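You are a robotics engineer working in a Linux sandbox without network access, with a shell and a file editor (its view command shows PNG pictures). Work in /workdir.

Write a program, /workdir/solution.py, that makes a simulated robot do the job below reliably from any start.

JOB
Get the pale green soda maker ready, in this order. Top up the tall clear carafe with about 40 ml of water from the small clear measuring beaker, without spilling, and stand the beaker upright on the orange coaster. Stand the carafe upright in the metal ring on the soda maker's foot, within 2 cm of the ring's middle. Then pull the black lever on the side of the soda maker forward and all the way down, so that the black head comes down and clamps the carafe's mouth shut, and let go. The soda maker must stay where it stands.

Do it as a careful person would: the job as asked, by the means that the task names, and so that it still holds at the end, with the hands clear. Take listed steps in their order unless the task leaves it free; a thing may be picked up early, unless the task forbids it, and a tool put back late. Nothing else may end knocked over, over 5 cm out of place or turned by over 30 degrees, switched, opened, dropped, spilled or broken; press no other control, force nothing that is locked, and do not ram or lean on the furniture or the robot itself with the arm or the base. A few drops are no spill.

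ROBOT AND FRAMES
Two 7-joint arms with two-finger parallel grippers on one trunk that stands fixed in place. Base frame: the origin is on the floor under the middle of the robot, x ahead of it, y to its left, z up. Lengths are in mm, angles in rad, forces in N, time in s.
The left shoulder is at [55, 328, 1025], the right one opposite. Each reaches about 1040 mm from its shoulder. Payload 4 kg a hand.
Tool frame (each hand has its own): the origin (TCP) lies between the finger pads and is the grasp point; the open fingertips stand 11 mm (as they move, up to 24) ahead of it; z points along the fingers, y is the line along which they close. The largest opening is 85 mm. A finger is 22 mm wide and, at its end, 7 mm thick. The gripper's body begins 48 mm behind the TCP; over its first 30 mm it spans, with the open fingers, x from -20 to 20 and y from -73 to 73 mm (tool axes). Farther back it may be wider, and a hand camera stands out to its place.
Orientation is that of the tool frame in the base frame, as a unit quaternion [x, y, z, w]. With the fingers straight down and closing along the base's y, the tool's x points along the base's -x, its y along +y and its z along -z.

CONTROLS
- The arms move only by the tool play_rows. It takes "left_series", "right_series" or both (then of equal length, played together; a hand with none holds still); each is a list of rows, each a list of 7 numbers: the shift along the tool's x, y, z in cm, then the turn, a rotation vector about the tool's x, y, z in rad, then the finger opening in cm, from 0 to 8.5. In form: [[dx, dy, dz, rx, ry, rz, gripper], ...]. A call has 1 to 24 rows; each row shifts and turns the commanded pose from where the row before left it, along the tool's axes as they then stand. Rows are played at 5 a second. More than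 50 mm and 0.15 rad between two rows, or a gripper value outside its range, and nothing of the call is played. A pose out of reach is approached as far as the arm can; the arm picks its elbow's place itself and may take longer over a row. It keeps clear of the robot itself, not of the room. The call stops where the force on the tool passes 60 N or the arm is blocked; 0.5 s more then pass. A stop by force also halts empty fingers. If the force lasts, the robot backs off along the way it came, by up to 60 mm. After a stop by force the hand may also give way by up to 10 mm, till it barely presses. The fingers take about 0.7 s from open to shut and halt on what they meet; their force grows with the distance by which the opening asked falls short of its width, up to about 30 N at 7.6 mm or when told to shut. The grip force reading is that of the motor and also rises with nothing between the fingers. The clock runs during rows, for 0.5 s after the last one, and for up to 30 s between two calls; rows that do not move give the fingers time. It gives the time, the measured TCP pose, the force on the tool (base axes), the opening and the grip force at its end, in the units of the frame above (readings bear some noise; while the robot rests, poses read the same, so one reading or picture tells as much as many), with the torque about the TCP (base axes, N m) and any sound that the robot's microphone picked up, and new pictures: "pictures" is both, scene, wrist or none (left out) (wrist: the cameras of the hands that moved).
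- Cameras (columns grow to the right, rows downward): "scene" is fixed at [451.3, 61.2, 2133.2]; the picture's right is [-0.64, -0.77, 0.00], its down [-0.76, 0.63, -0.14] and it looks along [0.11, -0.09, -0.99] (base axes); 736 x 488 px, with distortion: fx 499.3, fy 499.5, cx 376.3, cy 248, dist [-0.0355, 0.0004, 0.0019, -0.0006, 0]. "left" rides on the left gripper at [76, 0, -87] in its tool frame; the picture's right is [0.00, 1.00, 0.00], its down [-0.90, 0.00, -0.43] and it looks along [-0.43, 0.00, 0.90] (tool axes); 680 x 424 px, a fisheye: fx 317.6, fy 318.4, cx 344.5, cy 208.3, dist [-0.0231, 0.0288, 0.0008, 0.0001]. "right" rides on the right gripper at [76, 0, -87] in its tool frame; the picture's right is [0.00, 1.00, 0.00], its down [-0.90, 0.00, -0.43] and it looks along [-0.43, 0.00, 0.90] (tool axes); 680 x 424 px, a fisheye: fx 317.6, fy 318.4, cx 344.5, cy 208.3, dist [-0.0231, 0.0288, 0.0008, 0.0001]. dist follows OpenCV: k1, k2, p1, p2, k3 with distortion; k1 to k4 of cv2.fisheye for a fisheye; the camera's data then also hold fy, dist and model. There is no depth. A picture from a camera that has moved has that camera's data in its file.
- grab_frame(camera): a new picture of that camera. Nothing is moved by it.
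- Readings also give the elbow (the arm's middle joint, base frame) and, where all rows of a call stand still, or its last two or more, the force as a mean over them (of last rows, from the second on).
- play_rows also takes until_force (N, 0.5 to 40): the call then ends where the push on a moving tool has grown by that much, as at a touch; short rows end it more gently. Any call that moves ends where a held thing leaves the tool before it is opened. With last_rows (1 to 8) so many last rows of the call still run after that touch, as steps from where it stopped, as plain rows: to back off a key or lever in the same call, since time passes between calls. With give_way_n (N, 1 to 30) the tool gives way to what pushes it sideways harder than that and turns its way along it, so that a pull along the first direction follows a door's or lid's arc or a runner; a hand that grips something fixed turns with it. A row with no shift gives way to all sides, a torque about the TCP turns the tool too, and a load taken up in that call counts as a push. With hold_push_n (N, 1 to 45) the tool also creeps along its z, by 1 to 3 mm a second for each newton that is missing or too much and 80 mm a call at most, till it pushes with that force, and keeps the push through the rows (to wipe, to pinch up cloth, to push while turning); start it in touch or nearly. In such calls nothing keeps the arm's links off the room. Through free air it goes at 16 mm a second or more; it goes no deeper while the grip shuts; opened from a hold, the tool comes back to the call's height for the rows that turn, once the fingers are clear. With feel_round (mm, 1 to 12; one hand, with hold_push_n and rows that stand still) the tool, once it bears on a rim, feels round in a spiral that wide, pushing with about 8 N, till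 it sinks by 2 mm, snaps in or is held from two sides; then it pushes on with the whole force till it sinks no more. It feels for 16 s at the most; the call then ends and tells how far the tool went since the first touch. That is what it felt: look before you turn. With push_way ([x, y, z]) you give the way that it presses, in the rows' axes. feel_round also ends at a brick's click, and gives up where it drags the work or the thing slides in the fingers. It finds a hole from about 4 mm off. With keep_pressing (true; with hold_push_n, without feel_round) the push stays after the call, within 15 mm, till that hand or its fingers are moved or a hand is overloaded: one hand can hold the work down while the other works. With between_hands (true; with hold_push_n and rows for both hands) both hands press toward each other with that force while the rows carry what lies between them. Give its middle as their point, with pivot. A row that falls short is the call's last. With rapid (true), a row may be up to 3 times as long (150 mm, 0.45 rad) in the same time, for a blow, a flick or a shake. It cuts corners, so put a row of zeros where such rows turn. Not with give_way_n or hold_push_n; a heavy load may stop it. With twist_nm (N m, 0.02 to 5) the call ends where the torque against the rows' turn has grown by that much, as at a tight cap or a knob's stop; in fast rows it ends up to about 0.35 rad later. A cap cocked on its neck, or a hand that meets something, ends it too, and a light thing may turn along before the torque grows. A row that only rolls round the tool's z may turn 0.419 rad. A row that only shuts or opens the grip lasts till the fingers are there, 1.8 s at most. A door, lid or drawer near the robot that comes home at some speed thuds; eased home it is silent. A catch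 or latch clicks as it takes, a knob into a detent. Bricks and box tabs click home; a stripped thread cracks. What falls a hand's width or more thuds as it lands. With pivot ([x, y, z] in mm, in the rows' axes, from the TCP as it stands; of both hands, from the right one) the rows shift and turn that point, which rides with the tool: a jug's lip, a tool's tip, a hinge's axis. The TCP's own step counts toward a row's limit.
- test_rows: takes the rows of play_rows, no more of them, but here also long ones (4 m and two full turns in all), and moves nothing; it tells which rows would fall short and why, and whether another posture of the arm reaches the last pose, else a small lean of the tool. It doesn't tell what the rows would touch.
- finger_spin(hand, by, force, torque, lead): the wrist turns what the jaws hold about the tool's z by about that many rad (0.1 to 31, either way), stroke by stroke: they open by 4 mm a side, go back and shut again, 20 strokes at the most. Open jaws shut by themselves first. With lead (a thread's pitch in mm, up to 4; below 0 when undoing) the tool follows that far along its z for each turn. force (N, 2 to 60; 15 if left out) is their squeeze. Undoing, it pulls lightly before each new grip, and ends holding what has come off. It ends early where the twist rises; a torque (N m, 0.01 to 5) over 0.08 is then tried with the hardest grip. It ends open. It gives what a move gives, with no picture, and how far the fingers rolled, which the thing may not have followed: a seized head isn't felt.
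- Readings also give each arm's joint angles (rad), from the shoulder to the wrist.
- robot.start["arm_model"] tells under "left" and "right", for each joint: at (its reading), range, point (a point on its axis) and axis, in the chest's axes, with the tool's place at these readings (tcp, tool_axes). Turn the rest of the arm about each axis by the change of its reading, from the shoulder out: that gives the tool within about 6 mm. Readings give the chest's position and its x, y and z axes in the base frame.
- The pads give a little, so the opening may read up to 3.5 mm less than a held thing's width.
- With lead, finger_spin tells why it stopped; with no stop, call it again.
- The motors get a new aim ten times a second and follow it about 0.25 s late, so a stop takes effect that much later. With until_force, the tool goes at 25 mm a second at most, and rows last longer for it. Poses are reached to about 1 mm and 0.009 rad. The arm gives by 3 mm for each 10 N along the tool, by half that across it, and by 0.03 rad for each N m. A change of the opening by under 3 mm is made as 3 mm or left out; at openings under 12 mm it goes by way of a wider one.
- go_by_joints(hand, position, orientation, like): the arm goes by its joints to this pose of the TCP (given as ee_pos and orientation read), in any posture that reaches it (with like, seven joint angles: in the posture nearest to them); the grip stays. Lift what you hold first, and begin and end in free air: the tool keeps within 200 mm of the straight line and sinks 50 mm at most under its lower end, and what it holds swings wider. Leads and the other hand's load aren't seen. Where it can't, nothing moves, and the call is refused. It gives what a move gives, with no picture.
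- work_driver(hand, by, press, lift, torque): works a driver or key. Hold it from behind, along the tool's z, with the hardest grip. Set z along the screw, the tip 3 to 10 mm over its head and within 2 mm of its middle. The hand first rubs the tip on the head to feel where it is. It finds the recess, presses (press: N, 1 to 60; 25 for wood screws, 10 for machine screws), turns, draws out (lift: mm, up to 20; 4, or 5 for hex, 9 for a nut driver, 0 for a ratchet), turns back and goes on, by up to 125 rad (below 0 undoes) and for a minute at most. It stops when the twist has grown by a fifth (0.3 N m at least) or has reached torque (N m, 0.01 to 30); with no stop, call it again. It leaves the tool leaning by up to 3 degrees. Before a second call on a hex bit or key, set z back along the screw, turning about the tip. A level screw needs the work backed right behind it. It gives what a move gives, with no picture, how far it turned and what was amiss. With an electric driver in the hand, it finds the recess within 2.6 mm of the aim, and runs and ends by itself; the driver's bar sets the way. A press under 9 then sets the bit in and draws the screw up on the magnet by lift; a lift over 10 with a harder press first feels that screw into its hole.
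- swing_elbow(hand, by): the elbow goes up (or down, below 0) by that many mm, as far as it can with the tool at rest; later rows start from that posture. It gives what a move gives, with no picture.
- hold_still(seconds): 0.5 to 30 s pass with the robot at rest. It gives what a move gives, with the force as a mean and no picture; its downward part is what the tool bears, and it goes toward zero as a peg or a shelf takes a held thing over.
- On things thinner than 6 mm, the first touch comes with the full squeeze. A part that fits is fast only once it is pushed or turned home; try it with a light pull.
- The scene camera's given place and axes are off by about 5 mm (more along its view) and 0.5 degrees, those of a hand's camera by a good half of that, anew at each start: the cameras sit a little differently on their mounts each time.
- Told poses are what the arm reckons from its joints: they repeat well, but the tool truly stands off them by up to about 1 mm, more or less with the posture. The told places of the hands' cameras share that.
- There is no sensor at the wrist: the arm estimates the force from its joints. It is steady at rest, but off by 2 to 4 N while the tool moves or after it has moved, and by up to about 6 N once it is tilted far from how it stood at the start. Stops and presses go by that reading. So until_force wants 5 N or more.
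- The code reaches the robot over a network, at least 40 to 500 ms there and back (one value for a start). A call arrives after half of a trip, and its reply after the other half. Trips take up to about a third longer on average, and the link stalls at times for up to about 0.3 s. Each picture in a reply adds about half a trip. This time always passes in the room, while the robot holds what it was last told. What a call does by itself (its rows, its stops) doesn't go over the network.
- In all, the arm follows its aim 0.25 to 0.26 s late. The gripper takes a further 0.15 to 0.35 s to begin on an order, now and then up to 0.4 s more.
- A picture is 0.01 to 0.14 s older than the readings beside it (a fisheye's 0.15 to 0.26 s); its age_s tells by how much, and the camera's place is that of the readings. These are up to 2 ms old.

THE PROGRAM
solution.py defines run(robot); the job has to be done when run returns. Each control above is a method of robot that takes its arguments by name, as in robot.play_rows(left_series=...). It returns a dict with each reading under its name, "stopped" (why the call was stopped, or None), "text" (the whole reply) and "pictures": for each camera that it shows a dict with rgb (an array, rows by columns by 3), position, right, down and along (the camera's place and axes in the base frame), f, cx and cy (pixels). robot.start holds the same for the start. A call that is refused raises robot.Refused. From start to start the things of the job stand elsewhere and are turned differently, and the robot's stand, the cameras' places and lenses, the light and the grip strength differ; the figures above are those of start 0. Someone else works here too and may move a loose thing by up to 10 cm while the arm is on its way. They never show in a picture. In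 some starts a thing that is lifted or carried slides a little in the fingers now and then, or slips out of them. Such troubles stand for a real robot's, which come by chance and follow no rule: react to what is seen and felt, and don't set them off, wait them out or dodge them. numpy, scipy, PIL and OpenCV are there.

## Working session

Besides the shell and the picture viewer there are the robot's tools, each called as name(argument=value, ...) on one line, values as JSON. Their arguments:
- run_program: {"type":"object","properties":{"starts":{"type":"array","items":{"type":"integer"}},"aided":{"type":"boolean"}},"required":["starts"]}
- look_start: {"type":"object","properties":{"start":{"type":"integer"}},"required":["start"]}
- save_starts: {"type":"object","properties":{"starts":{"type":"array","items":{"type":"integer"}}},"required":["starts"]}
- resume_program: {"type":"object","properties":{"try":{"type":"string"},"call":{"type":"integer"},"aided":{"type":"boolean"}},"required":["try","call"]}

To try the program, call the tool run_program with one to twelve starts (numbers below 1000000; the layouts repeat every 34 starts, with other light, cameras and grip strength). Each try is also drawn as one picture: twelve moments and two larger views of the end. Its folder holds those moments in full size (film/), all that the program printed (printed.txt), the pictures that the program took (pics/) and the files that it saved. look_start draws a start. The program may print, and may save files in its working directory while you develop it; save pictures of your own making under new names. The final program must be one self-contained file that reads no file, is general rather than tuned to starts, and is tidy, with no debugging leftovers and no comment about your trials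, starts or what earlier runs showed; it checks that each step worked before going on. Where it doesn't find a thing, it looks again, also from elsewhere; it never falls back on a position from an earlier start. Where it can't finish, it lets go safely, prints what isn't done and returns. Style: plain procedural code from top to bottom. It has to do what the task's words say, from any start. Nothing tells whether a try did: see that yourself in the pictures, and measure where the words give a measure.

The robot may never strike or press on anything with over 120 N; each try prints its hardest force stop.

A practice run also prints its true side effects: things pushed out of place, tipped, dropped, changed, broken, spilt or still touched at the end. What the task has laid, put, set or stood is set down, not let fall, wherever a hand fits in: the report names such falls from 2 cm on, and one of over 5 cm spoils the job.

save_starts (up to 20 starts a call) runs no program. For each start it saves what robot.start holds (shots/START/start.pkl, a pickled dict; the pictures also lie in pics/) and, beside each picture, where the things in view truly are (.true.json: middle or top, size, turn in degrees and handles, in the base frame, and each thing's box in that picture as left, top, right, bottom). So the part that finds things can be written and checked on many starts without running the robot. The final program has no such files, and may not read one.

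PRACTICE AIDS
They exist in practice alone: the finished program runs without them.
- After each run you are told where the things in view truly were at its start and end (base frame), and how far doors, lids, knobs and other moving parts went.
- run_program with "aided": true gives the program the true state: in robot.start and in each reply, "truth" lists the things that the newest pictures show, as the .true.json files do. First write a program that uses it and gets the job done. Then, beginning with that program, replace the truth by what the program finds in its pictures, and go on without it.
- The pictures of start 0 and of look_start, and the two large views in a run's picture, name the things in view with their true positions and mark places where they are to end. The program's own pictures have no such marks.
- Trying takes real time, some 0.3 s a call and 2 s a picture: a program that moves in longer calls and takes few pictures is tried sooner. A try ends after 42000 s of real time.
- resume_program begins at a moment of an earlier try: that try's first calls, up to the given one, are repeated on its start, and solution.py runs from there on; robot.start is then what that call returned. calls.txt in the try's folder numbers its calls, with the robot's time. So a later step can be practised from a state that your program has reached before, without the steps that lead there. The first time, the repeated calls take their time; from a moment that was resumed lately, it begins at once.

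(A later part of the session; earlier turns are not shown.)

```bash
cd /workdir && cat src/p2_vision.py
```

```text
# ---------------------------------------------------------------- outlines

def edge(points, radius=0.0, near_side=False):
    """The pieces of a line as pairs of (x, y, z, radius, near_side).

    With a radius, the line is the middle of something round, whose edge shows to one side of it.
    With near_side, it runs round an upright wall and shows only where that faces the camera.
    """
    points = np.c_[points, np.broadcast_to(radius, len(points)), np.full(len(points), near_side)]
    along = np.r_[0, np.cumsum(np.linalg.norm(np.diff(points[:, :3], axis=0), axis=1))]
    even = np.stack([np.interp(np.linspace(0, along[-1], int(along[-1] / 3) + 2), along, part) for part in points.T], -1)
    return np.stack([even[:-1], even[1:]], 1)


def tube(points, radius):
    return np.r_[edge(points, radius), edge(points, -np.array(radius))]


def arc(radius, z, start=0, end=360, x=0, y=0):
    return circle(radius, z, 200, start * DEG, end * DEG) + [x, y, 0]


def sides(profile, x=0.0):
    """The outline of an upright round thing, from pairs of height and radius."""
    return tube([[x, 0, z] for z, _ in profile], [radius for _, radius in profile])


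LEVER = tube([[0, 0, 30], [0, 0, 88]], 6.3)
HEAD = np.r_[sides([(265, 30.5), (280, 30.5)]), edge(arc(30.5, 265), 0, True), edge(arc(30, 280.5)), edge(arc(12, 298), 0, True)]
# What looks the same from all round, and what shows how a thing is turned.
ROUND = {
    'beaker': np.r_[edge(arc(24, 70, 40, 320)), edge(arc(26, 70, 40, 320)), sides([(4, 26), (70, 26)]), edge(arc(26, 1), 0, True)],
    'carafe': np.r_[edge(arc(25.2, 194)), edge(arc(28.1, 194)), edge(arc(39.2, 5), 0, True),
                    sides([(6, 39.2), (122, 39.2), (145, 34), (165, 27.5), (192, 27.8)])],
    'coaster': edge(arc(44.8, 3.4), -3.4),
    'maker': np.r_[tube(arc(47, 20.3), 4.6), sides([(265, 30.5), (280, 30.5)])],
}
TURNED = {
    'beaker': np.r_[tube([[-x, 0, z] for x, z in ((27, 60), (48, 60), (56, 56), (59, 48), (59, 28), (52, 19), (27, 17))], 5.5),
                    tube([[19.2, -16, 70], [30, -4, 70], [31.6, 0, 70], [30, 4, 70], [19.2, 16, 70]], 0.9)],
    'maker': np.r_[sides([(30, 43.5), (250, 43.5)], 107), LEVER + [*LEVER_PIVOT, 0, 0],
                   edge(np.r_[[[100, 51.5, 9]], arc(30, 9, 90, 180, -28, 21.5),
                              arc(30, 9, 180, 270, -28, -21.5), [[100, -51.5, 9]]], -11.6)],
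}
FINGERS = np.concatenate([edge(np.array(line) * [1, side, 1]) for side in (1, -1) for line in (
    [[10.5, 44.4, -26], [10.5, 44.4, 10.5]], [[10.5, 49.6, -26], [10.5, 49.6, 10.5]], [[10.5, 44.4, -26], [10.5, 49.6, -26]],
    [[10.5, 43, 10.5], [10.5, 49.6, 10.5]], [[10.5, 42.5, 10.5], [-10.7, 42.5, 10.5]], [[-10.7, 42.5, 10.5], [-10.7, 42.5, -26]])])


def outline(name):
    return np.r_[ROUND[name], TURNED[name]] if name in TURNED else ROUND[name]


# ---------------------------------------------------------------- pictures

def project(view, points):
    """The pixels at which points appear."""
    x, y, z = np.moveaxis((points - view.pose[:3, 3]) @ view.pose[:3, :3], -1, 0)
    k = view.lens['dist']
    if view.lens['model'] == 'fisheye':
        off_axis = np.hypot(x, y) + 1e-9
        angle = np.minimum(np.arctan2(off_axis, z), 1.6)
        scale = angle * np.polyval([k[3], k[2], k[1], k[0], 1], angle ** 2) / off_axis
        u, v = x * scale, y * scale
    else:
        x, y = x / z, y / z
        square = x * x + y * y
        scale = np.polyval([k[4], k[1], k[0], 1], square) + 2 * (k[2] * y + k[3] * x)
        u, v = x * scale + k[3] * square, y * scale + k[2] * square
    return np.stack([view.lens['cx'] + view.lens['f'] * u, view.lens['cy'] + view.lens['fy'] * v], -1)


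def sample(image, pixels):
    """The values of an image at these pixels, and zero outside it."""
    flat = pixels.reshape(-1, 2).astype(np.float32)
    table = np.resize(flat, (len(flat) // 1024 + 1, 1024, 2))
    values = cv2.remap(image, table, None, cv2.INTER_LINEAR)
    return values.reshape(-1, *image.shape[2:])[:len(flat)].reshape(pixels.shape[:-1] + image.shape[2:])


def nudge(change):
    """The pose for a small shift and turn."""
    return frame(change[:3], turn(change[3:6]))


def covered(view, bodies):
    """The part of a picture that these convex bodies, each given as points, cover."""
    mask = np.zeros(view.grey.shape, np.uint8)
    for points in bodies:
        ahead = points[(points - view.pose[:3, 3]) @ view.pose[:3, 2] > 5]
        if len(ahead):
            cv2.fillConvexPoly(mask, cv2.convexHull(np.int32(project(view, ahead))), 1)
    return mask > 0


def robot_parts(hand, seen_by):
    """The parts of a hand and its arm that a camera may see."""
    half = S.now[hand + '_finger_gap'] / 2
    finger = [box_points(-12, 12, half - 1, half + 10, -34, 26 - half ** 2 / 140),
              box_points(-20, 20, half - 8, half + 31, -60, -13 - half ** 2 / 140), box_points(-22, 22, 0, 72, -90, -56)]
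    if hand == seen_by:
        return [carry(tool(hand), part * [1, side, 1]) for part in finger for side in (1, -1)]
    ball = np.r_[circle(65, 0, 8), circle(42, 50, 6), circle(42, -50, 6)]
    return [carry(tool(hand), hand_points(2 * half))] + [ball + point for point in arm_points(hand, joints(hand))]


def look(*cameras):
    """New views from these cameras, with the robot at rest."""
    wait(0.5)
    return [view_of(camera, S.robot.grab_frame(camera=camera)['pictures'][camera]) for camera in cameras]


def view_of(camera, picture):
    """A picture with its camera's pose, the part not hidden by the robot, and how the edges in it run."""
    told = frame(picture['position'], np.transpose([picture['right'], picture['down'], picture['along']]))
    view = SimpleNamespace(camera=camera, lens=picture, told=told, pose=told @ nudge(S.mount[camera]),
                           rgb=np.float32(picture['rgb']), grey=np.float32(picture['rgb']).mean(2))
    view.left, view.tool = tool('left'), tool('right' if camera == 'right' else 'left')
    rows, columns = np.indices(view.grey.shape)
    in_lens = np.hypot(columns - picture['cx'], rows - picture['cy']) < picture['f'] * 1.07
    view.clear = in_lens & ~covered(view, robot_parts('left', camera) + robot_parts('right', camera))
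    down, across = np.gradient(cv2.GaussianBlur(view.grey, None, 0.8))
    strength = cv2.GaussianBlur(across ** 2 + down ** 2, None, 2.5) + 2.0 ** 2
    view.edges = np.dstack([across ** 2 - down ** 2, 2 * across * down]) / strength[..., None]
    return view


def trace(view, pieces, pose):
    """The pixel in the middle of each piece of an outline, the way across it there, and its length in pixels.

    The pose may be a stack of poses.
    """
    points = pieces[..., :3] @ np.swapaxes(pose[..., None, :3, :3], -1, -2) + pose[..., None, None, :3, 3]
    along, radius = points[..., 1:, :] - points[..., :1, :], pieces[..., 3:4]
    size = np.linalg.norm(along, axis=-1, keepdims=True)
    along, flare = along / size, np.diff(radius, axis=-2) / size
    rise = ((view.pose[:3, 3] - points) * along).sum(-1, keepdims=True)
    to_eye = view.pose[:3, 3] - points - rise * along
    away = np.linalg.norm(to_eye, axis=-1, keepdims=True)
    toward = np.clip((radius + flare * rise) / away, -1, 1)
    aside = np.cross(to_eye, along)
    ends = project(view, points + radius / away * (toward * to_eye + np.sqrt(1 - toward ** 2) * aside))
    shown = pieces[:, 0, 4] * (aside[..., 0, :] * pose[..., None, :3, 2]).sum(-1) >= 0
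    run = ends[..., 1, :] - ends[..., 0, :]
    length = np.linalg.norm(run, axis=-1) + 1e-9
    return ends.mean(-2), run[..., ::-1] * [-1, 1] / length[..., None], length * shown


def edge_along(edges, pixels, across):
    """How strongly an edge runs through each pixel at right angles to across."""
    field, x, y = sample(edges, pixels), across[..., 0], across[..., 1]
    return field[..., 0] * (x * x - y * y) + field[..., 1] * 2 * x * y


def in_sight(view, pieces, pixels):
    return sample(np.float32(view.clear | (pieces is FINGERS)), pixels)


def match(views, pieces, poses, blur=1.0):
    """For each pose, the mean edge strength along the outline, and the share of the outline that is in sight."""
    total, seen, whole = 0, 0, 0
    for view in views:
        pixels, across, length = trace(view, pieces, poses)
        weight = length * in_sight(view, pieces, pixels)
        total += (weight * edge_along(cv2.GaussianBlur(view.edges, None, blur), pixels, across)).sum(-1)
        seen, whole = seen + weight.sum(-1), whole + length.sum(-1)
    return total / (seen + 0.15 * whole), seen / whole


def settle(scene, spreads, reaches=(3, 2, 1.5, 1, 1)):
    """The changes, expected within these spreads, that lay outlines best on the edges in the pictures.

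    scene(changes) lists a view, the pieces of an outline and their pose for everything that is to match.
    """
    spreads = np.array(spreads, float)
    found, offsets = np.zeros(len(spreads)), np.linspace(-3, 3, 25)
    for reach in reaches:
        parts = scene(found * spreads)
        traces = [trace(*part) for part in parts]
        across = np.concatenate([part[1] for part in traces])
        pixels = np.concatenate([part[0] for part in traces])
        slopes = np.transpose([((np.concatenate([trace(*part)[0] for part in scene((found + step) * spreads)]) - pixels)
                                * across).sum(1) * 100 for step in np.eye(len(found)) / 100])
        edges = np.concatenate([edge_along(view.edges, middle[:, None] + reach * offsets[:, None] * way[:, None], way[:, None])
                                for (view, _, _), (middle, way, _) in zip(parts, traces)]).clip(0) ** 2
        lengths = np.concatenate([length * in_sight(view, pieces, middle)
                                  for (view, pieces, _), (middle, _, length) in zip(parts, traces)])
        change = np.zeros(len(found))
        for _ in range(10):
            near = edges * np.exp(-0.5 * (offsets - slopes @ change[:, None] / reach) ** 2)
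            share = lengths / 40 / (near.sum(1) + 2) / reach ** 2
            change = np.linalg.solve((slopes.T * share * near.sum(1)) @ slopes + np.eye(len(found)),
                                     slopes.T @ (share * (near @ offsets) * reach) - found)
        found += change
    return found * spreads


# ---------------------------------------------------------------- finding things

def shifted(pose, change):
    """A standing pose, moved along the counter and turned."""
    return frame([*change[:2], 0]) @ pose @ frame(rotation=turn(change[2] * UP))


def orange_share(views, pose):
    red, green, blue = np.concatenate([sample(view.rgb, project(view, carry(pose, circle(35, 6)))) for view in views]).T
    return np.mean((red > 1.5 * green) & (green > 1.3 * blue))


def fit(name, views, pose):
    """The standing pose near this one that fits the pictures best, and how well it does."""
    if name in TURNED:
        turns = pose @ np.array([standing(0, 0, yaw, 0) for yaw in np.arange(0, 360, 2) * DEG])
        pose = turns[match(views, TURNED[name], turns, 2)[0].argmax()]
    pose = shifted(pose, settle(lambda change: [(view, outline(name), shifted(pose, change)) for view in views], [3, 3, 0.05]))
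    return pose, match(views, outline(name), pose)[0] * (name != 'coaster' or orange_share(views, pose) > 0.1)


def search(name, views, middle, reach):
    """The best fit of a thing within reach of a place."""
    offsets = np.arange(-reach, reach + 1, 5.0)
    poses = np.tile(frame(middle), (len(offsets), len(offsets), 1, 1))
    poses[..., 0, 3] += offsets[:, None]
    poses[..., 1, 3] += offsets
    poses[..., 2, 3] = ground(name, poses[..., 3])
    scores = match(views, ROUND[name][::5], poses, 2)[0] * (poses[..., 0, 3] > S.front)
    peaks = (scores == ndimage.maximum_filter(scores, 5))
    likely = poses[peaks][np.argsort(-scores[peaks])[:8]]
    fits = [fit(name, views, pose) for pose in likely]
    S.dbg = fits
    return max(fits, key=lambda found: found[1])


def unmasked(views):
    """The views with the robot's parts left in, since what is held shows between them."""
    return [SimpleNamespace(**{**vars(view), 'clear': np.ones_like(view.clear)}) for view in views]


def fit_held(views):
    """How the held thing sits between the fingers, and how well that fits."""
    views, hand, pieces, shifts = unmasked(views), views[0].left, outline(S.held), np.arange(-18, 19, 1.5)
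    grid = np.moveaxis(np.meshgrid(shifts, shifts, np.arange(-16, 17, 4) * DEG), 0, -1)
    slips = np.array([nudge([x, 0, z, 0, swing, 0]) for x, z, swing in grid.reshape(-1, 3)])
    scores = match(views, pieces[::2], hand @ slips @ S.in_hand, 1.5)[0].reshape(grid.shape[:3])
    scores -= np.linalg.norm(grid / [300, 300, 2.5], axis=-1)
    peaks = np.flatnonzero(scores == ndimage.maximum_filter(scores, 3))
    fits = []
    for slip in [np.eye(4), *slips[peaks[np.argsort(-scores.flat[peaks])[:5]]]]:
        slip = nudge(settle(lambda change: [(view, pieces, hand @ nudge(change) @ slip @ S.in_hand) for view in views],
                            [1.5, 0.7, 1.5, 0.01, 0.015 * len(views), 0.015], (2, 1.5, 1, 1))) @ slip
        doubt = np.linalg.norm(np.r_[slip[:3, 3] / 300, slip[0, 2] / 2.5])
        fits.append((slip @ S.in_hand, match(views, pieces, hand @ slip @ S.in_hand)[0] - doubt))
    return max(fits, key=lambda found: found[1])


def find_mount(views):
    """Finds from the open fingers roughly how a hand's camera sits on its mount."""
    shifts = np.array([frame(shift) for shift in np.indices((19, 19, 19)).reshape(3, -1).T - 9.0])
    scores = sum(match([view], FINGERS, view.told @ np.linalg.inv(view.told @ shifts) @ view.tool, 1.5)[0]
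                 for view in views)
    S.mount[views[0].camera] = np.r_[shifts[scores.argmax(), :3, 3], 0, 0, 0]
    for view in views:
        view.pose = view.told @ shifts[scores.argmax()]


def calibrate(views):
    """Finds how the hands' cameras sit on their mounts, together with the places of the things found so far."""
    def scene(change):
        for view in views:
            view.pose = view.told @ nudge(S.mount[view.camera] + change[:12].reshape(2, 6)[int(view.camera == 'right')])
        return [(view, FINGERS, view.tool) for view in views] + [
            (view, outline(name), shifted(pose, change[12 + 3 * k:]))
            for view in views for k, (name, pose) in enumerate(S.at.items())]

    change = settle(scene, [2, 2, 2, 0.006, 0.006, 0.006] * 2 + [5, 5, 0.05] * len(S.at), (4, 3, 2, 1.5, 1, 1, 1))
    scene(change)
    S.at = {name: shifted(pose, change[12 + 3 * k:]) for k, (name, pose) in enumerate(S.at.items())}
    S.mount.update(left=S.mount['left'] + change[:6], right=S.mount['right'] + change[6:12])


# ---------------------------------------------------------------- the other things on the counter

def bare_counter(view, points):
    """Which of these points on the counter a view shows as bare and dark, and which it shows at all."""
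    things = [carry(pose, np.r_[circle(radius + 3, bottom), circle(radius + 3, top)] + [x, y, 0])
              for name, pose in S.at.items() for x, y, radius, bottom, top in SOLIDS[name]]
    pixels = project(view, points)
    seen = sample(np.float32(view.clear & ~covered(view, things)), pixels) > 0.99
    colour = sample(cv2.GaussianBlur(view.rgb, None, 1), pixels)
    between = seen & np.any([np.linalg.norm(points - pose[:3, 3], axis=-1) < 130 for pose in S.at.values()], 0)
    usual = np.median(colour[between], 0)
    ratio = (colour + 12) / (usual + 12)
    return seen & (ratio.mean(-1) < 1.9) & (ratio.max(-1) < 1.3 * ratio.min(-1)), seen


def map_counter(views):
    """Maps how far each point is from the other things: what lies before bare counter in a picture is air.

    Dark appliances pass for counter, so what stands at the back is taken to be a tall block that reaches to the wall.
    What ends the counter at a side is taken to stand out before it, and cupboards to hang over its back.
    """
    cells, (x, y, z) = np.moveaxis(MAP_GRID, 0, -1), MAP_GRID
    plan = np.dstack([*(MAP_CORNER[:2, None, None] + np.indices(np.multiply(MAP_SIZE[:2], 4)) * MAP_CELL / 4)])
    bare, seen = np.swapaxes([bare_counter(view, np.insert(plan, 2, COUNTER, -1)) for view in views], 0, 1)
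    counter = ndimage.binary_opening((bare.sum(0) >= 2) & (bare.sum(0) > 0.35 * seen.sum(0)), iterations=2)
    parts = ndimage.label(counter)[0]
    counter = parts == np.bincount(parts[counter]).argmax()
    air = np.zeros(MAP_SIZE, bool)
    for view, shown, taken in zip(views, bare & counter, seen & ~bare):
        shown &= ndimage.distance_transform_edt(~taken) * MAP_CELL / 4 > (18 if view.camera == 'scene' else 8)
        eye = view.pose[:3, 3]
        behind = eye + (cells - eye) * ((eye[2] - COUNTER) / np.maximum(eye[2] - z, 1))[..., None]
        air |= sample(np.float32(shown), (behind - MAP_CORNER)[..., 1::-1] * 4 / MAP_CELL) > 0.5

    S.front = front = np.percentile(plan[counter.argmax(0)[counter.sum(0) > 40], 0, 0], 25)
    air |= x < front + 15
    for name, pose in S.at.items():
        air[:, :, :30] |= gap_to(name, pose, cells[:, :, :30].reshape(-1, 3)).reshape(*MAP_SIZE[:2], 30) < 12
    full = np.zeros(MAP_SIZE, bool)
    full[..., 0] = ndimage.binary_opening(~air[..., 0], np.ones((4, 4)), border_value=1)
    for level in range(1, MAP_SIZE[2]):
        full[..., level] = ~air[..., level] & ndimage.maximum_filter(full[..., level - 1], 3 if level < 10 else 1)
    appliances = (full & (x > front + 260) & (x < front + 420))[..., :12].any((0, 2), keepdims=True)
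    full |= ndimage.maximum_filter(appliances, 3) & (x > front + 220) | (x > front + 280) & (z > COUNTER + 500)
    walls = (full & (x < front + 60) & (z > COUNTER + 450)).any((0, 2), keepdims=True)
    full |= ndimage.maximum_filter(walls, 3) & (x > front - 140)
    set_map(full)
    S.counter_places = cells[::2, ::2, 0][((x > front + 60) & (x < front + 260))[::2, ::2, 0]] - 5 * UP
    S.dbg = bare, seen, counter, full


# ---------------------------------------------------------------- the water and the lever

def water_level(views):
    """The height of the water in the held beaker, from views of its side; zero where no water shows."""
    heights, scores = np.arange(10, 62, 0.1), 0
    for view in unmasked(views):
        pose = view.left @ S.in_hand
        line = edge(arc(24.3, 0), 0, True)
        line[..., 2] = -(line[..., :2] @ pose[2, :2]) / pose[2, 2]
        scores += match([view], line, pose @ np.array([frame(height * UP) for height in heights]))[0] / len(views)
    S.dbg = heights, scores
    return heights[scores.argmax()] if scores.max() > 0.12 else 0.0


def lever_angle(views):
    """How far the lever is down, as it and the head that it drives show."""
    angles = np.arange(0, 88) * DEG
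    levers = S.at['maker'] @ np.array([frame(LEVER_PIVOT, turn([0, -angle, 0])) for angle in angles])
    heads = np.array([raised(S.at['maker'], -HEAD_TRAVEL * np.sin(1.06 * angle)) for angle in angles])
    return angles[(match(views, LEVER, levers)[0] + match(views, HEAD, heads)[0]).argmax()]


# ---------------------------------------------------------------- looking round

LOOKOUTS = [('left', (380, 130, 1330), (660, 70, 950)), ('left', (520, 190, 1340), (640, 130, 910)),
            ('left', (470, 450, 1330), (640, 130, 930)), ('left', (355, 330, 1335), (640, 80, 950)),
            ('right', (400, -70, 1300), (660, 30, 980)), ('right', (520, -90, 1340), (640, -20, 910)),
            ('right', (355, -270, 1335), (640, 20, 950))]
PARKED = looking(*LOOKOUTS[-1][1:])
LEAST_SCORE = {'maker': 0.4, 'coaster': 0.5, 'carafe': 0.35, 'beaker': 0.3}


def survey(attempt):
    """Finds the things of the job from the lookouts, which differ a little at each attempt.

    The first time that all are found, it also calibrates the cameras and maps the counter.
    """
    views = []
    for hand, eye, target in LOOKOUTS:
        if hand == 'right' or not S.held:
            try:
                way = route(hand, looking(eye + min(attempt, 1) * 35 * heading(2.4 * attempt), target))
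            except Trouble:
                continue
            for q in way:
                hop(hand, q)
            views += look(hand)
    if not views:
        raise Trouble('no lookout can be reached')
    first = not len(S.counter_places)
    for hand in {view.camera for view in views if first}:
        find_mount([view for view in views if view.camera == hand])
    for name in LEAST_SCORE:
        if name != S.held:
            pose, score = search(name, views, [660, 40, COUNTER], 350)
            log('survey', name, pose, score, [found[1] for found in S.dbg])
            if score < LEAST_SCORE[name]:
                raise Trouble(f'the {name} was not found')
            S.at[name] = pose
            if first and name in ('coaster', 'beaker'):
                calibrate(views)
    if first:
        map_counter(views + [S.first_view] + look('scene'))


def apart(a, b):
    return np.linalg.norm(a[:2, 3] - b[:2, 3])


def check_things(wanted):
    """Places the wanted thing exactly, and checks that no other has been moved; returns the hands' views.

    The others may be hidden, so each of them gives rise to one more survey at the most.
    """
    views = look('left', 'right')
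    for name, before in S.at.items():
        if name == wanted or name != S.held and name not in S.doubted:
            pose, score = fit(name, views, before)
            log('check', name + '*' * (name == wanted), pose, score, [])
            if score < LEAST_SCORE[name] + 0.1:
                other, other_score = search(name, views, before[:3, 3], 125)
                log('search', name + '*' * (name == wanted), other, other_score, [found[1] for found in S.dbg])
                if other_score > score + 0.15:
                    pose, score = other, other_score
            if score > LEAST_SCORE[name] and apart(pose, before) > 10:
                S.at[name] = pose
                S.doubted.add(name)
                raise Trouble(f'the {name} has been moved')
            if name == wanted:
                if score < LEAST_SCORE[name] or name in TURNED and np.linalg.norm(turn_between(pose, before)) > 0.3:
                    raise Trouble(f'the {name} is not seen as it stood')
                S.at[name] = pose
    return views


def check_grip(views):
    """Finds how the held thing now sits between the fingers."""
    in_hand, score = fit_held(views)
    log('held', S.held, in_hand, score, [])
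    if score > 0.25:
        S.in_hand = in_hand
```

```bash
cd /workdir && cat src/p3_steps.py
```

```text
# ---------------------------------------------------------------- taking and setting down

def clear_ways(hand, ways, body, without=()):
    """The numbers of those ways, lists of tool poses, that are clear and in reach.

    The roomiest come first, and of about equally roomy ones the earliest.
    """
    rooms = [room([way[0]] + [pose for a, b in zip(way, way[1:]) for pose in steps(a, b, 25, 0.25)], body, without)
             for way in ways]
    for number in np.argsort(np.linspace(0, 100, len(ways)) ** 0.5 - np.minimum(rooms, 20)):
        if rooms[number] > LEAST_ROOM and reaches(hand, ways[number]):
            yield number


def best_way(hand, ways, body, without=()):
    return next((ways[number] for number in clear_ways(hand, ways, body, without)), None)


def needed(way):
    if way is None:
        raise Trouble('there is no room for the hand')
    return way


def watch(target, avoid):
    """Takes the right camera to where it looks down at a point and keeps clear of the left hand."""
    eyes = [target + heading(azimuth * DEG) * reach + UP * height for height in (170, 200, 230, 260)
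            for azimuth in (-130, -145, -115, -160, -100) for reach in (210, 250)]
    poses = [looking(eye, target) for eye in eyes] + [PARKED]
    body = hand_points(85)
    taken = spatial.cKDTree(np.concatenate([carry(pose, body) for pose in avoid]))
    ways = [[pose] for pose in poses if taken.query(carry(pose, body))[0].min() > 45]
    travel('right', needed(best_way('right', ways, body))[0])


def way_to_take(name, grips, serves):
    """The way in to the best of these grips that serves for what is to follow, or None."""
    ways = [[stood_off(S.at[name] @ grip), S.at[name] @ grip, raised(S.at[name] @ grip, 40)] for grip in grips]
    for number in clear_ways('left', ways, hand_points(OPENING[name]), [name]):
        if serves(np.linalg.inv(grips[number])):
            return ways[number]
    return None


def take(name, grips, serves):
    """Looks at a thing from close by, grips it and lifts it a little."""
    way = needed(way_to_take(name, grips, serves))
    grip = np.linalg.inv(S.at[name]) @ way[1]
    set_fingers('left', min(OPENING.values()))
    travel('left', way[0])
    set_fingers('left', OPENING[name])
    check_things(name)
    slide('left', raised(stood_off(S.at[name] @ grip), -8))
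    free = slide('left', S.at[name] @ grip, 6, until_force=8)
    if not free:
        S.map[map_cells(carry(tool('left'), hand_points(OPENING[name])))] -= 25
    if not (free and 45 < set_fingers('left', 0) < 60):
        set_fingers('left', OPENING[name])
        slide('left', stood_off(S.aim['left']))
        raise Trouble(f'the {name} could not be gripped')
    S.held, S.in_hand = name, np.linalg.inv(grip)
    slide('left', raised(S.aim['left'], 25), 7)
    check_grip(look('left'))


def lift(*heights):
    """Lifts what is held straight up, to the first of these heights over the counter that the arm reaches."""
    for height in heights:
        rise = COUNTER + height - held_pose()[2, 3]
        pose = raised(S.aim['left'], rise)
        if rise > 0 and reaches('left', [S.aim['left'], pose]) and room([pose], laden(S.held, S.in_hand)) > LEAST_ROOM:
            slide('left', pose, 14)
            return


def ways_to_put(in_hand, place, azimuths, lead, height):
    """For each azimuth of the hand, its way to stand a thing on a place: ahead and above, over it, down and away."""
    upright = np.linalg.inv(in_hand)
    ways = []
    for azimuth in azimuths:
        down = standing(*place[:2], azimuth * DEG - azimuth_of(upright[:3, 0] + upright[:3, 2]), place[2]) @ upright
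        ways.append([frame(-heading(azimuth * DEG) * lead) @ raised(down, height), raised(down, 26), down, stood_off(down)])
    return ways


def let_go():
    """Opens the fingers round what stands, draws the hand back and looks whether the thing has stayed."""
    name = release()
    set_fingers('left', OPENING[name])
    slide('left', stood_off(S.aim['left']), 12)
    check_things(name)


def lower(down):
    """Lowers what is held till it bears; tells by how much it then stands too high."""
    slide('left', raised(down, 12), 6)
    if slide('left', raised(down, -14), 3, until_force=7):
        raise Trouble(f'the {S.held} met nothing to stand on')
    return tool('left')[2, 3] - down[2, 3]


def put_aside(*wishes):
    """Stands what is held on a roomy part of the counter, where the first wish that can be met is met."""
    name, before = S.held, S.at[S.held]
    places = S.counter_places
    merit = np.minimum(distance(places + 30 * UP), 105) - 0.15 * np.linalg.norm(places - before[:3, 3], axis=1)
    yaws = np.array([180, 0, 155, -25]) * DEG if name == 'beaker' else azimuth_of(held_pose()[:3, 0]) + np.array([0, 0.4, -0.4])
    stands = [standing(*place[:2], yaw) for place in places[np.argsort(-merit)[:50]] for yaw in yaws]
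    ways = [[stood_off(down), down] for down in stands @ np.linalg.inv(S.in_hand)]
    numbers = list(clear_ways('left', ways, np.r_[laden(name, S.in_hand), hand_points(OPENING[name])]))
    if not numbers:
        raise Trouble(f'there is no room to set the {name} down')

    def meets(wish, number):
        S.held, S.at[name] = None, stands[number]
        met = wish()
        S.held, S.at[name] = name, before
        return met

    number = next((number for wish in wishes for number in numbers if meets(wish, number)), numbers[0])
    travel('left', ways[number][0])
    check_grip(check_things(None))
    down = stands[number] @ np.linalg.inv(S.in_hand)
    slide('left', raised(down, 25))
    lower(down)
    let_go()


def back_off():
    """Takes the left hand up or back from the things, and then opens it or takes its load out of the view."""
    here, body = S.aim['left'], laden(S.held, S.in_hand) if S.held else hand_points(S.now['left_finger_gap'])
    ends = [raised(drawn_back(here, back), up) for back, up in ((0, 110), (50, 70), (0, 50), (120, 0))]
    slide('left', (best_way('left', [steps(here, end, 25) for end in ends], body, ['beaker', 'carafe']) or [here])[-1])
    if not S.held:
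        return set_fingers('left', 85)
    ways = [way[:1] for height in (160, 120) for x in (540, 480)
            for way in ways_to_put(S.in_hand, [x, 330, COUNTER], (0, -20, -40, -60), 0, height)]
    travel('left', (best_way('left', ways, body) or [S.aim['left']])[0])


# ---------------------------------------------------------------- the job

def beaker_grips(pitches):
    """Grips across the beaker's top, the squarest first; only steep fingers fit in close to spout and handle."""
    return [pointing([0, 0, BEAKER_TOP - 21], (side + offset) * DEG, pitch * DEG)
            for offset in (0, 14, -14, 28, -28, 40, -40, 52, -52) for pitch in pitches for side in (180, 0)
            if abs(offset) < 30 or abs(pitch - 90) < 15]


def carafe_grips():
    return [pointing([0, 0, NECK], azimuth * DEG - azimuth_of(S.at['carafe'][:3, 0]), 8 * DEG)
            for azimuth in (-20, -35, -5, -50, -65, 10, -80, -95)]


def pouring(in_hand, style, tilt, above=0.0):
    """The tool pose that holds the tilted beaker with its spout just over the carafe's mouth.

    The style is the azimuth of the stream and the least height of the spout over the mouth.
    """
    azimuth, least = style
    height = CARAFE_TOP + max(least, (21 * np.cos(tilt) - 1) / np.sin(tilt)) + above
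    lip = S.at['carafe'][:3, 3] + height * UP - 8 * heading(azimuth)
    beaker = frame(lip, turn(azimuth * UP) @ turn([0, tilt, 0])) @ frame([-SPOUT, 0, -BEAKER_TOP])
    return beaker @ np.linalg.inv(in_hand)


def way_to_pour(in_hand, style):
    return [pouring(in_hand, style, READY_TILT, 40)] + [pouring(in_hand, style, tilt * DEG) for tilt in (30, 45, 60, 80)]


def pouring_style(in_hand):
    """The best style of pouring with this grip, or None."""
    toward_arm = azimuth_of(forward('left', joints('left'))[1][1] - S.at['carafe'][:3, 3])
    beaker = solid_points('beaker')
    body = np.r_[hand_points(54), carry(in_hand, beaker[beaker[:, 0] < -10])]
    for least in (13, 22):
        styles = [(toward_arm + offset * DEG, least) for offset in (0, -15, 15, -30, 30, -45, 45, -60, -75)]
        for number in clear_ways('left', [way_to_pour(in_hand, style) for style in styles], body, ['beaker']):
            return styles[number]
    return None


def take_beaker(grips, serves):
    """Takes the beaker in a grip that serves, setting it and the carafe aside in turn till there is such a grip."""
    any_grip = beaker_grips([90, 78, 102, 60])

    def ready():
        return way_to_take('beaker', grips, serves) is not None

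    def movable():
        return serves(np.linalg.inv(grips[0])) and way_to_take('beaker', any_grip, np.any) is not None

    if S.held == 'beaker' and serves(S.in_hand):
        return
    for _ in range(4):
        moved = S.held
        if S.held:
            put_aside(ready, movable)
        if ready():
            return take('beaker', grips, serves)
        if moved != 'beaker' and movable():
            take('beaker', any_grip, np.any)
        else:
            take('carafe', carafe_grips(), np.any)
    raise Trouble('there is no room to take the beaker')


def gauge():
    """Holds the beaker upright before the right camera and reads the height of the water in it."""
    eye, place = np.array([340.0, 70, 1225]), np.array([470.0, 210, 1185])
    poses = [frame(place, turn([0, -lean * DEG, 0]) @ turn(yaw * DEG * UP)) @ np.linalg.inv(S.in_hand)
             for lean in (0, 10) for yaw in (-135, -160, -110, 170, -80, 45)]
    travel('left', needed(best_way('left', [[pose, raised(pose, -30)] for pose in poses], laden('beaker', S.in_hand)))[0])
    travel('right', looking(eye, place - 55 * UP))
    views = look('left', 'right')
    check_grip(views)
    for _ in range(2):
        slide('left', raised(S.aim['left'], -15), 5)
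        views += look('right')
    level = water_level(views[1:])
    log('LEVEL', level, S.dbg)
    travel('right', PARKED)
    return level


def pour(style, level):
    """Tips the beaker briskly, so that the stream holds together, just as far as leaves this level in it."""
    most = np.interp(level, *np.transpose(TILT_FOR_LEVEL))
    log('POUR', level, most)
    slide('left', pouring(S.in_hand, style, 30 * DEG), 8)
    tilts = np.r_[np.linspace(30, most, 9)[1:], [most] * 5, np.linspace(most, 30, 8)[1:]]
    play('left', [pouring(S.in_hand, style, tilt * DEG) for tilt in tilts])
    slide('left', pouring(S.in_hand, style, READY_TILT, 40), 10)


def top_up():
    if S.poured > ENOUGH_ML:
        return
    take_beaker(beaker_grips([90, 78, 102]), lambda in_hand: pouring_style(in_hand) is not None)
    lift(CARAFE_TOP + 20, 170, 130, 90, 60)
    for pours in range(4):
        level = gauge()
        if S.first_level is None and level < BEAKER_FLOOR + ENOUGH_ML / ML_PER_MM:
            raise Trouble('the beaker does not show enough water')
        S.first_level = S.first_level or level
        S.poured = (S.first_level - max(level, BEAKER_FLOOR)) * ML_PER_MM
        if S.poured > ENOUGH_ML:
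            return
        if pours < 3:
            check_things('carafe')
            style = needed(pouring_style(S.in_hand))
            travel('left', pouring(S.in_hand, style, READY_TILT, 40))
            check_grip(check_things('carafe'))
            pour(style, S.first_level - WANTED_ML / ML_PER_MM - 1.5 * pours)
    raise Trouble('too little water has left the beaker')


def way_to_coaster(in_hand):
    ways = [way for aside in (0, -11, 11) for way in ways_to_put(
        in_hand, S.at['coaster'][:3, 3] + [0, aside, COASTER_TOP], (0, -8, 8, -16, 16, -25, 25, -40), 55, 75)]
    body = np.r_[laden('beaker', in_hand), hand_points(OPENING['beaker'])]
    return best_way('left', ways, body, ['coaster', 'beaker'])


def way_to_ring(in_hand):
    ways = ways_to_put(in_hand, carry(S.at['maker'], [0, 0, FOOT_TOP]), (-15, -25, -5, -35, 5), 125, 32)
    return best_way('left', ways, hand_points(85), ['carafe'])


def stand_on(base, way_to):
    """Brings what is held over its base, looks, and lowers it till it sits there."""
    check_grip(check_things(base))
    slide('left', needed(way_to(S.in_hand))[1], 10)
    for _ in range(3):
        check_grip(check_things(base))
        over, down = needed(way_to(S.in_hand))[1:3]
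        slide('left', over, 5)
        height = lower(down)
        log('TOUCH', height)
        if height < 3.5:
            return let_go()
        slide('left', over, 6)
    raise Trouble(f'the {S.held} does not settle in its place')


def stands_on(name, base, within):
    return S.held != name and apart(S.at[name], S.at[base]) < within


def beaker_to_coaster():
    if not stands_on('beaker', 'coaster', 20):
        take_beaker(beaker_grips([52, 40, 64, 28]), lambda in_hand: way_to_coaster(in_hand) is not None)
        travel('left', needed(way_to_coaster(S.in_hand))[0])
        stand_on('coaster', way_to_coaster)


def carafe_to_ring():
    if not stands_on('carafe', 'maker', 8):
        if not S.held:
            take('carafe', carafe_grips(), lambda in_hand: way_to_ring(in_hand) is not None)
            lift(45)
        way = needed(way_to_ring(S.in_hand))
        travel('left', way[0])
        watch(carry(S.at['maker'], [0, 0, 110]), way)
        stand_on('maker', way_to_ring)


def on_lever(angle):
    """The tool pose that pinches the lever when it has been pulled by this angle.

    The hand turns with the lever as far as the wrist allows, so that the pads do not drag on it.
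    """
    pinched = LEVER_PIVOT + turn([0, -angle, 0]) @ [0, 0, 76]
    return S.at['maker'] @ drawn_back(pointing(pinched, 0, max(20 * DEG - angle, -25 * DEG)), 4)


def clamp():
    travel('left', looking(carry(S.at['maker'], [-190, 130, 380]), carry(S.at['maker'], [0, 0, 220])))
    start = lever_angle(look('left'))
    log('LEVER', start / DEG)
    if start > LEVER_DOWN:
        return
    set_fingers('right', 36)
    travel('right', drawn_back(on_lever(start), 70))
    check_things('maker')
    if slide('right', on_lever(start), 6, until_force=10) and 8 < set_fingers('right', 0) < 20:
        play('right', [on_lever(angle) for angle in np.arange(start, LEVER_DOWN, 2.5 * DEG)])
        play('right', [on_lever(angle) for angle in LEVER_DOWN + np.arange(24) * DEG], until_force=13)
    set_fingers('right', 26)
    slide('right', drawn_back(S.aim['right'], 80), 10)
    end = lever_angle(check_things('maker')[:1])
    log('LEVER', end / DEG)
    if end < LEVER_DOWN:
        raise Trouble('the lever is not all the way down')


def run(robot):
    S.robot, S.now, S.held, S.at = robot, dict(robot.start), None, {}
    S.aim = {hand: tool(hand) for hand in ('left', 'right')}
    S.opening = {'left': 85.0, 'right': 85.0}
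    S.mount = {camera: np.zeros(6) for camera in ('left', 'right', 'scene')}
    S.first_view = view_of('scene', robot.start['pictures']['scene'])
    S.front, S.counter_places, S.doubted = 300, [], set()
    x, y, z = MAP_GRID
    set_map((x > 400) & (z < COUNTER + 200) | (x > 630) | (x > 280) & (y < -460))
    S.poured, S.first_level = 0.0, None

    job = {'top up the carafe': top_up, 'stand the beaker on the coaster': beaker_to_coaster,
           'stand the carafe in the ring': carafe_to_ring, 'pull the lever down': clamp}
    done = 0
    for attempt in range(8):
        try:
            if attempt:
                back_off()
            else:
                for hand, y in (('right', -320), ('left', 320)):
                    hop(hand, posture(hand, pointing([380, y, 1200], 0, 60 * DEG)))
            survey(attempt)
            for done, step in enumerate(job.values()):
                step()
            print(f'Done: about {S.poured:.0f} ml added, beaker on the coaster, carafe clamped in the ring.')
            return
        except (Trouble, robot.Refused) as trouble:
            print('Looking again, because', trouble)
            log('TROUBLE', trouble)

    try:
        if S.held:
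            put_aside()
        back_off()
    except (Trouble, robot.Refused) as trouble:
        print('While letting go:', trouble)
    print('Not done:', ', '.join(list(job)[done:]))
```

```bash
cd /workdir && cat src/rec.py summ.sh t_watch.py fake.py allfake.sh; cat layouts.txt
```

```text
# ---------------------------------------------------------------- recorder (dev only)
import pickle, time, traceback, sys
LOGFILE = open('log.txt', 'w', buffering=1)
TRUTH, CURVES, MAX_CALLS = {}, [], 330
TRUE_NAMES = {'beaker': 'small measuring beaker', 'carafe': 'soda carafe', 'coaster': 'cork coaster', 'maker': 'soda maker stand'}
def true_pose(name):
    t = TRUTH.get(TRUE_NAMES[name])
    if t is None: return None
    if name == 'maker': return standing(*t['top'][:2], (t['yaw'] + 90) * DEG)
    yaw = t['yaw'] * DEG * (name == 'beaker'); c = np.array(t['centre']) + 19.5 * heading(yaw) * (name == 'beaker')
    return standing(c[0], c[1], yaw, t['foot_top_z'][0])
def log(*a):
    if a[0] in ('survey', 'check', 'search', 'held'):
        kind, name, pose, score, others = a; true = true_pose(name.strip('*')); extra = ''
        if kind == 'held':
            slip = pose @ np.linalg.inv(S.in_hand); extra = 'slip %s %s' % (np.round(slip[:3, 3], 1).tolist(), np.round(turn_between(np.eye(4), slip) / DEG, 1).tolist())
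            pose = tool('left') @ pose
            if lean_of(pose) > 6 * DEG: true = None
        err = '' if true is None else 'err %s yaw %.0f' % (np.round(pose[:3, 3] - true[:3, 3], 1).tolist(), ((azimuth_of(pose[:3, 0]) - azimuth_of(true[:3, 0])) / DEG + 180) % 360 - 180 if name[0] in 'bm' else 0)
        a = ('   ##', kind, name, np.round(pose[:3, 3]).astype(int).tolist(), 'score %.2f' % score, err, extra, ' '.join('%.2f' % s for s in sorted(others)[::-1][:4]))
    elif a[0] == 'LEVEL':
        h, s = a[2]; CURVES.append((h, s)); peaks = np.flatnonzero(s == ndimage.maximum_filter(s, 15)); peaks = peaks[np.argsort(-s[peaks])[:3]]
        a = ('   ## LEVEL', ' '.join('%.1f(%.2f)' % (h[k], s[k]) for k in peaks))
    elif a[0] in ('POUR', 'TOUCH', 'LEVER', 'TROUBLE'):
        a = ('   ##', *['%.1f' % x if isinstance(x, float) else x for x in a])
    print(*a, file=LOGFILE)

class Recorder:
    def __init__(self, robot):
        self.robot, self.start, self.Refused, self.count, self.calls = robot, robot.start, robot.Refused, 0, []
        self.keep('start', {}, robot.start)
    def keep(self, method, args, reply):
        stack = [f.name for f in traceback.extract_stack()[:-2] if f.name not in ('<module>', '<lambda>', 'run', 'job')]
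        stack = [n for n in stack if n in globals()]
        TRUTH.update({t['name']: t for t in reply.get('truth') or []})
        pics = {c: {k: v for k, v in p.items() if k != 'rgb'} for c, p in (reply.get('pictures') or {}).items()}
        self.calls.append(dict(n=self.count, method=method, args=args, stack=stack, pics=pics, held=getattr(S, 'held', None),
                               in_hand=getattr(S, 'in_hand', None), at=dict(getattr(S, 'at', {})), reply={k: v for k, v in reply.items() if k != 'pictures'}))
        hand = args.get('hand') or ('left' if 'left_series' in args else 'right' if 'right_series' in args else None)
        line = '%d t%.1f %s %s' % (self.count, reply.get('time', -1), '>'.join(stack), args.get('camera', ''))
        if hand:
            line += ' %s %s q%s F%s gap %s' % (hand[0], reply[hand + '_ee_pos'], np.round(reply[hand + '_joint angles'], 1).tolist(), reply[hand + '_ft_force'], reply[hand + '_finger_gap'])
        if method != 'hold_still': log(line)
        if reply.get('stopped'): log('   STOP', reply['stopped'][:110])
        if method != 'start':
            for text in reply['text'].split('\n'):
                if text and not text.startswith(('time:', 'left_', 'right_', 'chest ', 'truth', 'taken', 'left joints', 'right joints', 'stopped in')): log('   >>', text[:200])
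        self.count += 1
    def __getattr__(self, method):
        def call(**args):
            reply = getattr(self.robot, method)(**args)
            self.keep(method, args, reply)
            if self.count > MAX_CALLS: raise RuntimeError('dev bail-out')
            return reply
        return call

job = run
def run(robot):
    recorder = Recorder(robot)
    try:
        job(recorder)
    except Exception:
        log(traceback.format_exc()); print(traceback.format_exc()[-600:])
    finally:
        pickle.dump(recorder.calls, open('calls.pkl', 'wb'))
#!/bin/bash
# summ.sh RUN : short digest of each try
for d in $(ls -d /workdir/runs/$(printf %03d $1)_start* | sort -V); do
 echo "== $(basename $d): $(grep -E 'LEVEL|POUR|TOUCH|LEVER|TROUBLE|Error' $d/log.txt | sed -E 's/ +## //; s/(LEVEL [^ ]+ [^ ]+).*/\1/' | tr '\n' ';' | cut -c1-600)"
done
from vt import *
for a in sys.argv[1:]:
    run,start=map(int,a.split('_')); V=surveyed(run,start); map_counter(V); del V
    S.at['carafe']=S.at['maker']; S.at['beaker']=S.at['coaster']; S.held='carafe'
    S.in_hand=np.linalg.inv(pointing([0,0,NECK],0,8*DEG)); way=way_to_ring(S.in_hand)
    target=carry(S.at['maker'],[0,0,110]); body=hand_points(85)
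    taken = spatial.cKDTree(np.concatenate([carry(pose, body) for pose in way]))
    print(a,S.at['maker'][:2,3].round())
    for height in (170,200,230,260):
        line=''
        for azimuth in (-100,-115,-130,-145,-160):
            for reach in (210,250,290):
                p=looking(target+heading(azimuth*DEG)*reach+UP*height,target)
                line+='%4.0f/%3.0f%s'%(room([p],body),taken.query(carry(p,body))[0].min(),'+' if reaches('right',[p]) else ' ')
            line+=' |'
        print(height,line)
"""Kinematic stand-in for the robot with maps from recorded surveys. fake.py RUN_START[:LAYOUT] ..."""
import vt, json, traceback, builtins
from vt import *
G = vars(vt)
def layout(n):
    T = {}
    for c in ('scene', 'left', 'right'):
        for t in json.load(open(f'/workdir/shots/{n}/pics/000_{c}.true.json'))['things']: T.setdefault(t['name'], t)
    if 'soda maker stand' not in T:
        p = T['soda maker clamp lever']['pivot']; T['soda maker stand'] = dict(name='soda maker stand', top=[p[0] - 15, p[1] + 50, 926], yaw=-90)
    return {name: true_pose(T, name) for name in NAMES}
MAPS = {}
def mapped(run, start):
    if (run, start) not in MAPS:
        V = surveyed(run, start); map_counter(V); MAPS[run, start] = S.map.copy(), S.counter_places.copy(), S.front, dict(S.at)
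    return MAPS[run, start]
class Fake:
    class Refused(Exception): pass
    def __init__(s, n):
        s.start = pickle.load(open(f'/workdir/shots/{n % 34}/start.pkl', 'rb'))
        s.q = {h: np.array(s.start[h + '_joint angles']) for h in ('left', 'right')}; s.gap = {'left': 85, 'right': 85}; s.hops = 0; s.notes = []; s.lever = 0; s.level = 38; s.path = []
    def reply(s, stopped=None):
        r = dict(stopped=stopped, text='', time=0)
        for h in s.q:
            p = forward(h, s.q[h])[0]
            r.update({h + '_ee_pos': p[:3, 3], h + '_orientation': Rotation.from_matrix(p[:3, :3]).as_quat(), h + '_joint angles': s.q[h], h + '_finger_gap': s.gap[h]})
        return r
    def go_by_joints(s, hand, position, like, orientation):
        for q in np.linspace(s.q[hand], like, 12): s.audit(hand, q)
        s.q[hand] = np.array(like); s.hops += 1; return s.reply()
    def audit(s, hand, q):
        body = laden(S.held, S.in_hand) if hand == 'left' and S.held else hand_points(s.gap[hand])
        P = np.r_[carry(forward(hand, q)[0], body), arm_points(hand, q)[:18]]; D = true_gap(P, s.stand); D[:, -18:] -= 50
        k, j = np.unravel_index(D.argmin(), D.shape); d = D[k, j]
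        what = '%s %s %s %s map%.0f' % (hand[0], 'arm' if j >= len(body) else np.round(body[j]).astype(int).tolist(), 'pitcher handle dish blender berries pasta die fridge cabinet'.split()[k], np.round(P[j] - [*s.stand, 0]).astype(int).tolist(), distance(P[j:j + 1])[0] - 50 * (j >= len(body)))
        s.path.append((d, what, [f.name for f in traceback.extract_stack() if f.name in G and f.name not in ('run', 'hop', 'play')]))
    def hold_still(s, seconds):
        return s.reply()
    def play_rows(s, left_series=None, right_series=None, until_force=None):
        h = 'left' if left_series else 'right'; p = forward(h, s.q[h])[0]
        if len(left_series or []) >= 20 and 'pour' in [f.name for f in traceback.extract_stack()]: s.level -= 21
        if h == 'right' and until_force == 13: s.lever = 85 * DEG; return s.reply('touch')
        for row in (left_series or right_series)[:7 if until_force and S.held else 99]:
            assert np.linalg.norm(row[:3]) <= 5 and np.linalg.norm(row[3:6]) <= 0.15, row
            p = p @ frame(np.array(row[:3]) * 10, turn(row[3:6])); q = posture(h, p, s.q[h])
            if q is None: s.notes.append('SHORT ' + traceback.extract_stack()[-4].name); return s.reply('short')
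            if abs(q - s.q[h]).max() > 0.3: s.notes.append('jump %.2f ' % abs(q - s.q[h]).max() + traceback.extract_stack()[-4].name)
            s.q[h] = q; s.gap[h] = max(row[6] * 10, 50 if h == 'left' else 13); s.audit(h, q)
        return s.reply('touch' if until_force and S.held else None)
def true_gap(P, stand):
    x, y, z = (P - [*stand, 0]).T
    def cyl(a, b, r, top): return np.hypot((np.hypot(x - a, y - b) - r).clip(0), (z - top).clip(0))
    def box(x0, x1, y0, y1, z0, z1): return np.linalg.norm([np.maximum(x0 - x, x - x1).clip(0), np.maximum(y0 - y, y - y1).clip(0), np.maximum(z0 - z, z - z1).clip(0)], axis=0)
    return np.array([cyl(-185, -110, 45, 1035), box(-191, -179, -70, -25, 940, 1028), cyl(-140, 380, 85, 962), cyl(55, -310, 85, 1295), cyl(-175, -310, 75, 950),
                   box(-52, 300, 277, 490, 0, 1197), box(-88, 0, 345, 415, 1000, 1070), box(-400, 400, -900, -455, 0, 3000), box(30, 400, -900, 900, 1425, 3000)])
def attempt(run_, start, n=None, at=None):
    m, places, front, at0 = mapped(run_, start); r = Fake(start if n is None else n)
    at = at or (dict(at0) if n is None else layout(n)); dy = int(round((at['maker'][1, 3] - at0['maker'][1, 3]) / 10)); dx = int(round((at['maker'][0, 3] - at0['maker'][0, 3]) / 10))
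    m = np.concatenate([m[:25], ndimage.shift(m, (dx, dy, 0), order=0, mode='nearest')[25:]]); r.stand = at['maker'][:2, 3].copy()
    def survey(attempt):
        if attempt: raise SystemExit
        for hand, eye, target in LOOKOUTS: travel(hand, looking(eye, target))
        S.at, S.map, S.counter_places, S.front, S.beaker_sightings = dict(at), m.copy(), places + [dx * 10, dy * 10, 0], front + dx * 10, []
    def check_grip(views):
        g = np.linalg.inv(S.in_hand); r.notes.append('%s az%.0f p%.0f' % (S.held[0], azimuth_of(g[:3, 0] + g[:3, 2]) / DEG, np.arcsin(-g[2, 2].clip(-1, 1)) / DEG))
    def printer(*a):
        if a[0].startswith('Looking'):
            r.notes.append('!!! %s @%s' % (a[1], '>'.join(f.name for f in traceback.extract_tb(sys.exc_info()[2])))); raise SystemExit
    G.update(survey=survey, check_grip=check_grip, print=printer, look=lambda *c: [None] * len(c), check_things=lambda w: [None] * 2, lever_angle=lambda v: r.lever,
             water_level=lambda v: r.level, experiment=lambda: 0, view_of=lambda *a: None)
    t = time.time()
    try: run(r)
    except SystemExit: pass
    G['view_of'] = view_of
    d = min(r.path)
    return '%.0fs %d hops, least %.0f %s %s: %s' % (time.time() - t, r.hops, d[0], d[1], '>'.join(d[2][:3]), ' | '.join(dict.fromkeys(r.notes)))
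if __name__ == '__main__':
    for a in sys.argv[1:]:
        builtins.print(a, attempt(*map(int, a.replace(':', '_').split('_'))), flush=True)
#!/bin/bash
export OMP_NUM_THREADS=1 OPENBLAS_NUM_THREADS=1; cd /workdir
python fake.py $(head -17 layouts.txt) > /tmp/a.txt 2>&1 & python fake.py $(tail -17 layouts.txt) > /tmp/b.txt 2>&1; wait; cat /tmp/a.txt /tmp/b.txt | cut -c1-230
13_0:0
13_9:1
13_12:2
13_1:3
13_1:4
13_18:5
13_0:6
13_9:7
10_4:8
13_1:9
13_9:10
13_12:11
13_1:12
13_9:13
13_12:14
13_0:15
13_1:16
13_12:17
13_0:18
13_1:19
10_4:20
13_1:21
13_9:22
10_4:23
13_0:24
13_9:25
13_18:26
13_1:27
13_9:28
10_4:29
13_1:30
13_9:31
13_12:32
13_9:33
```

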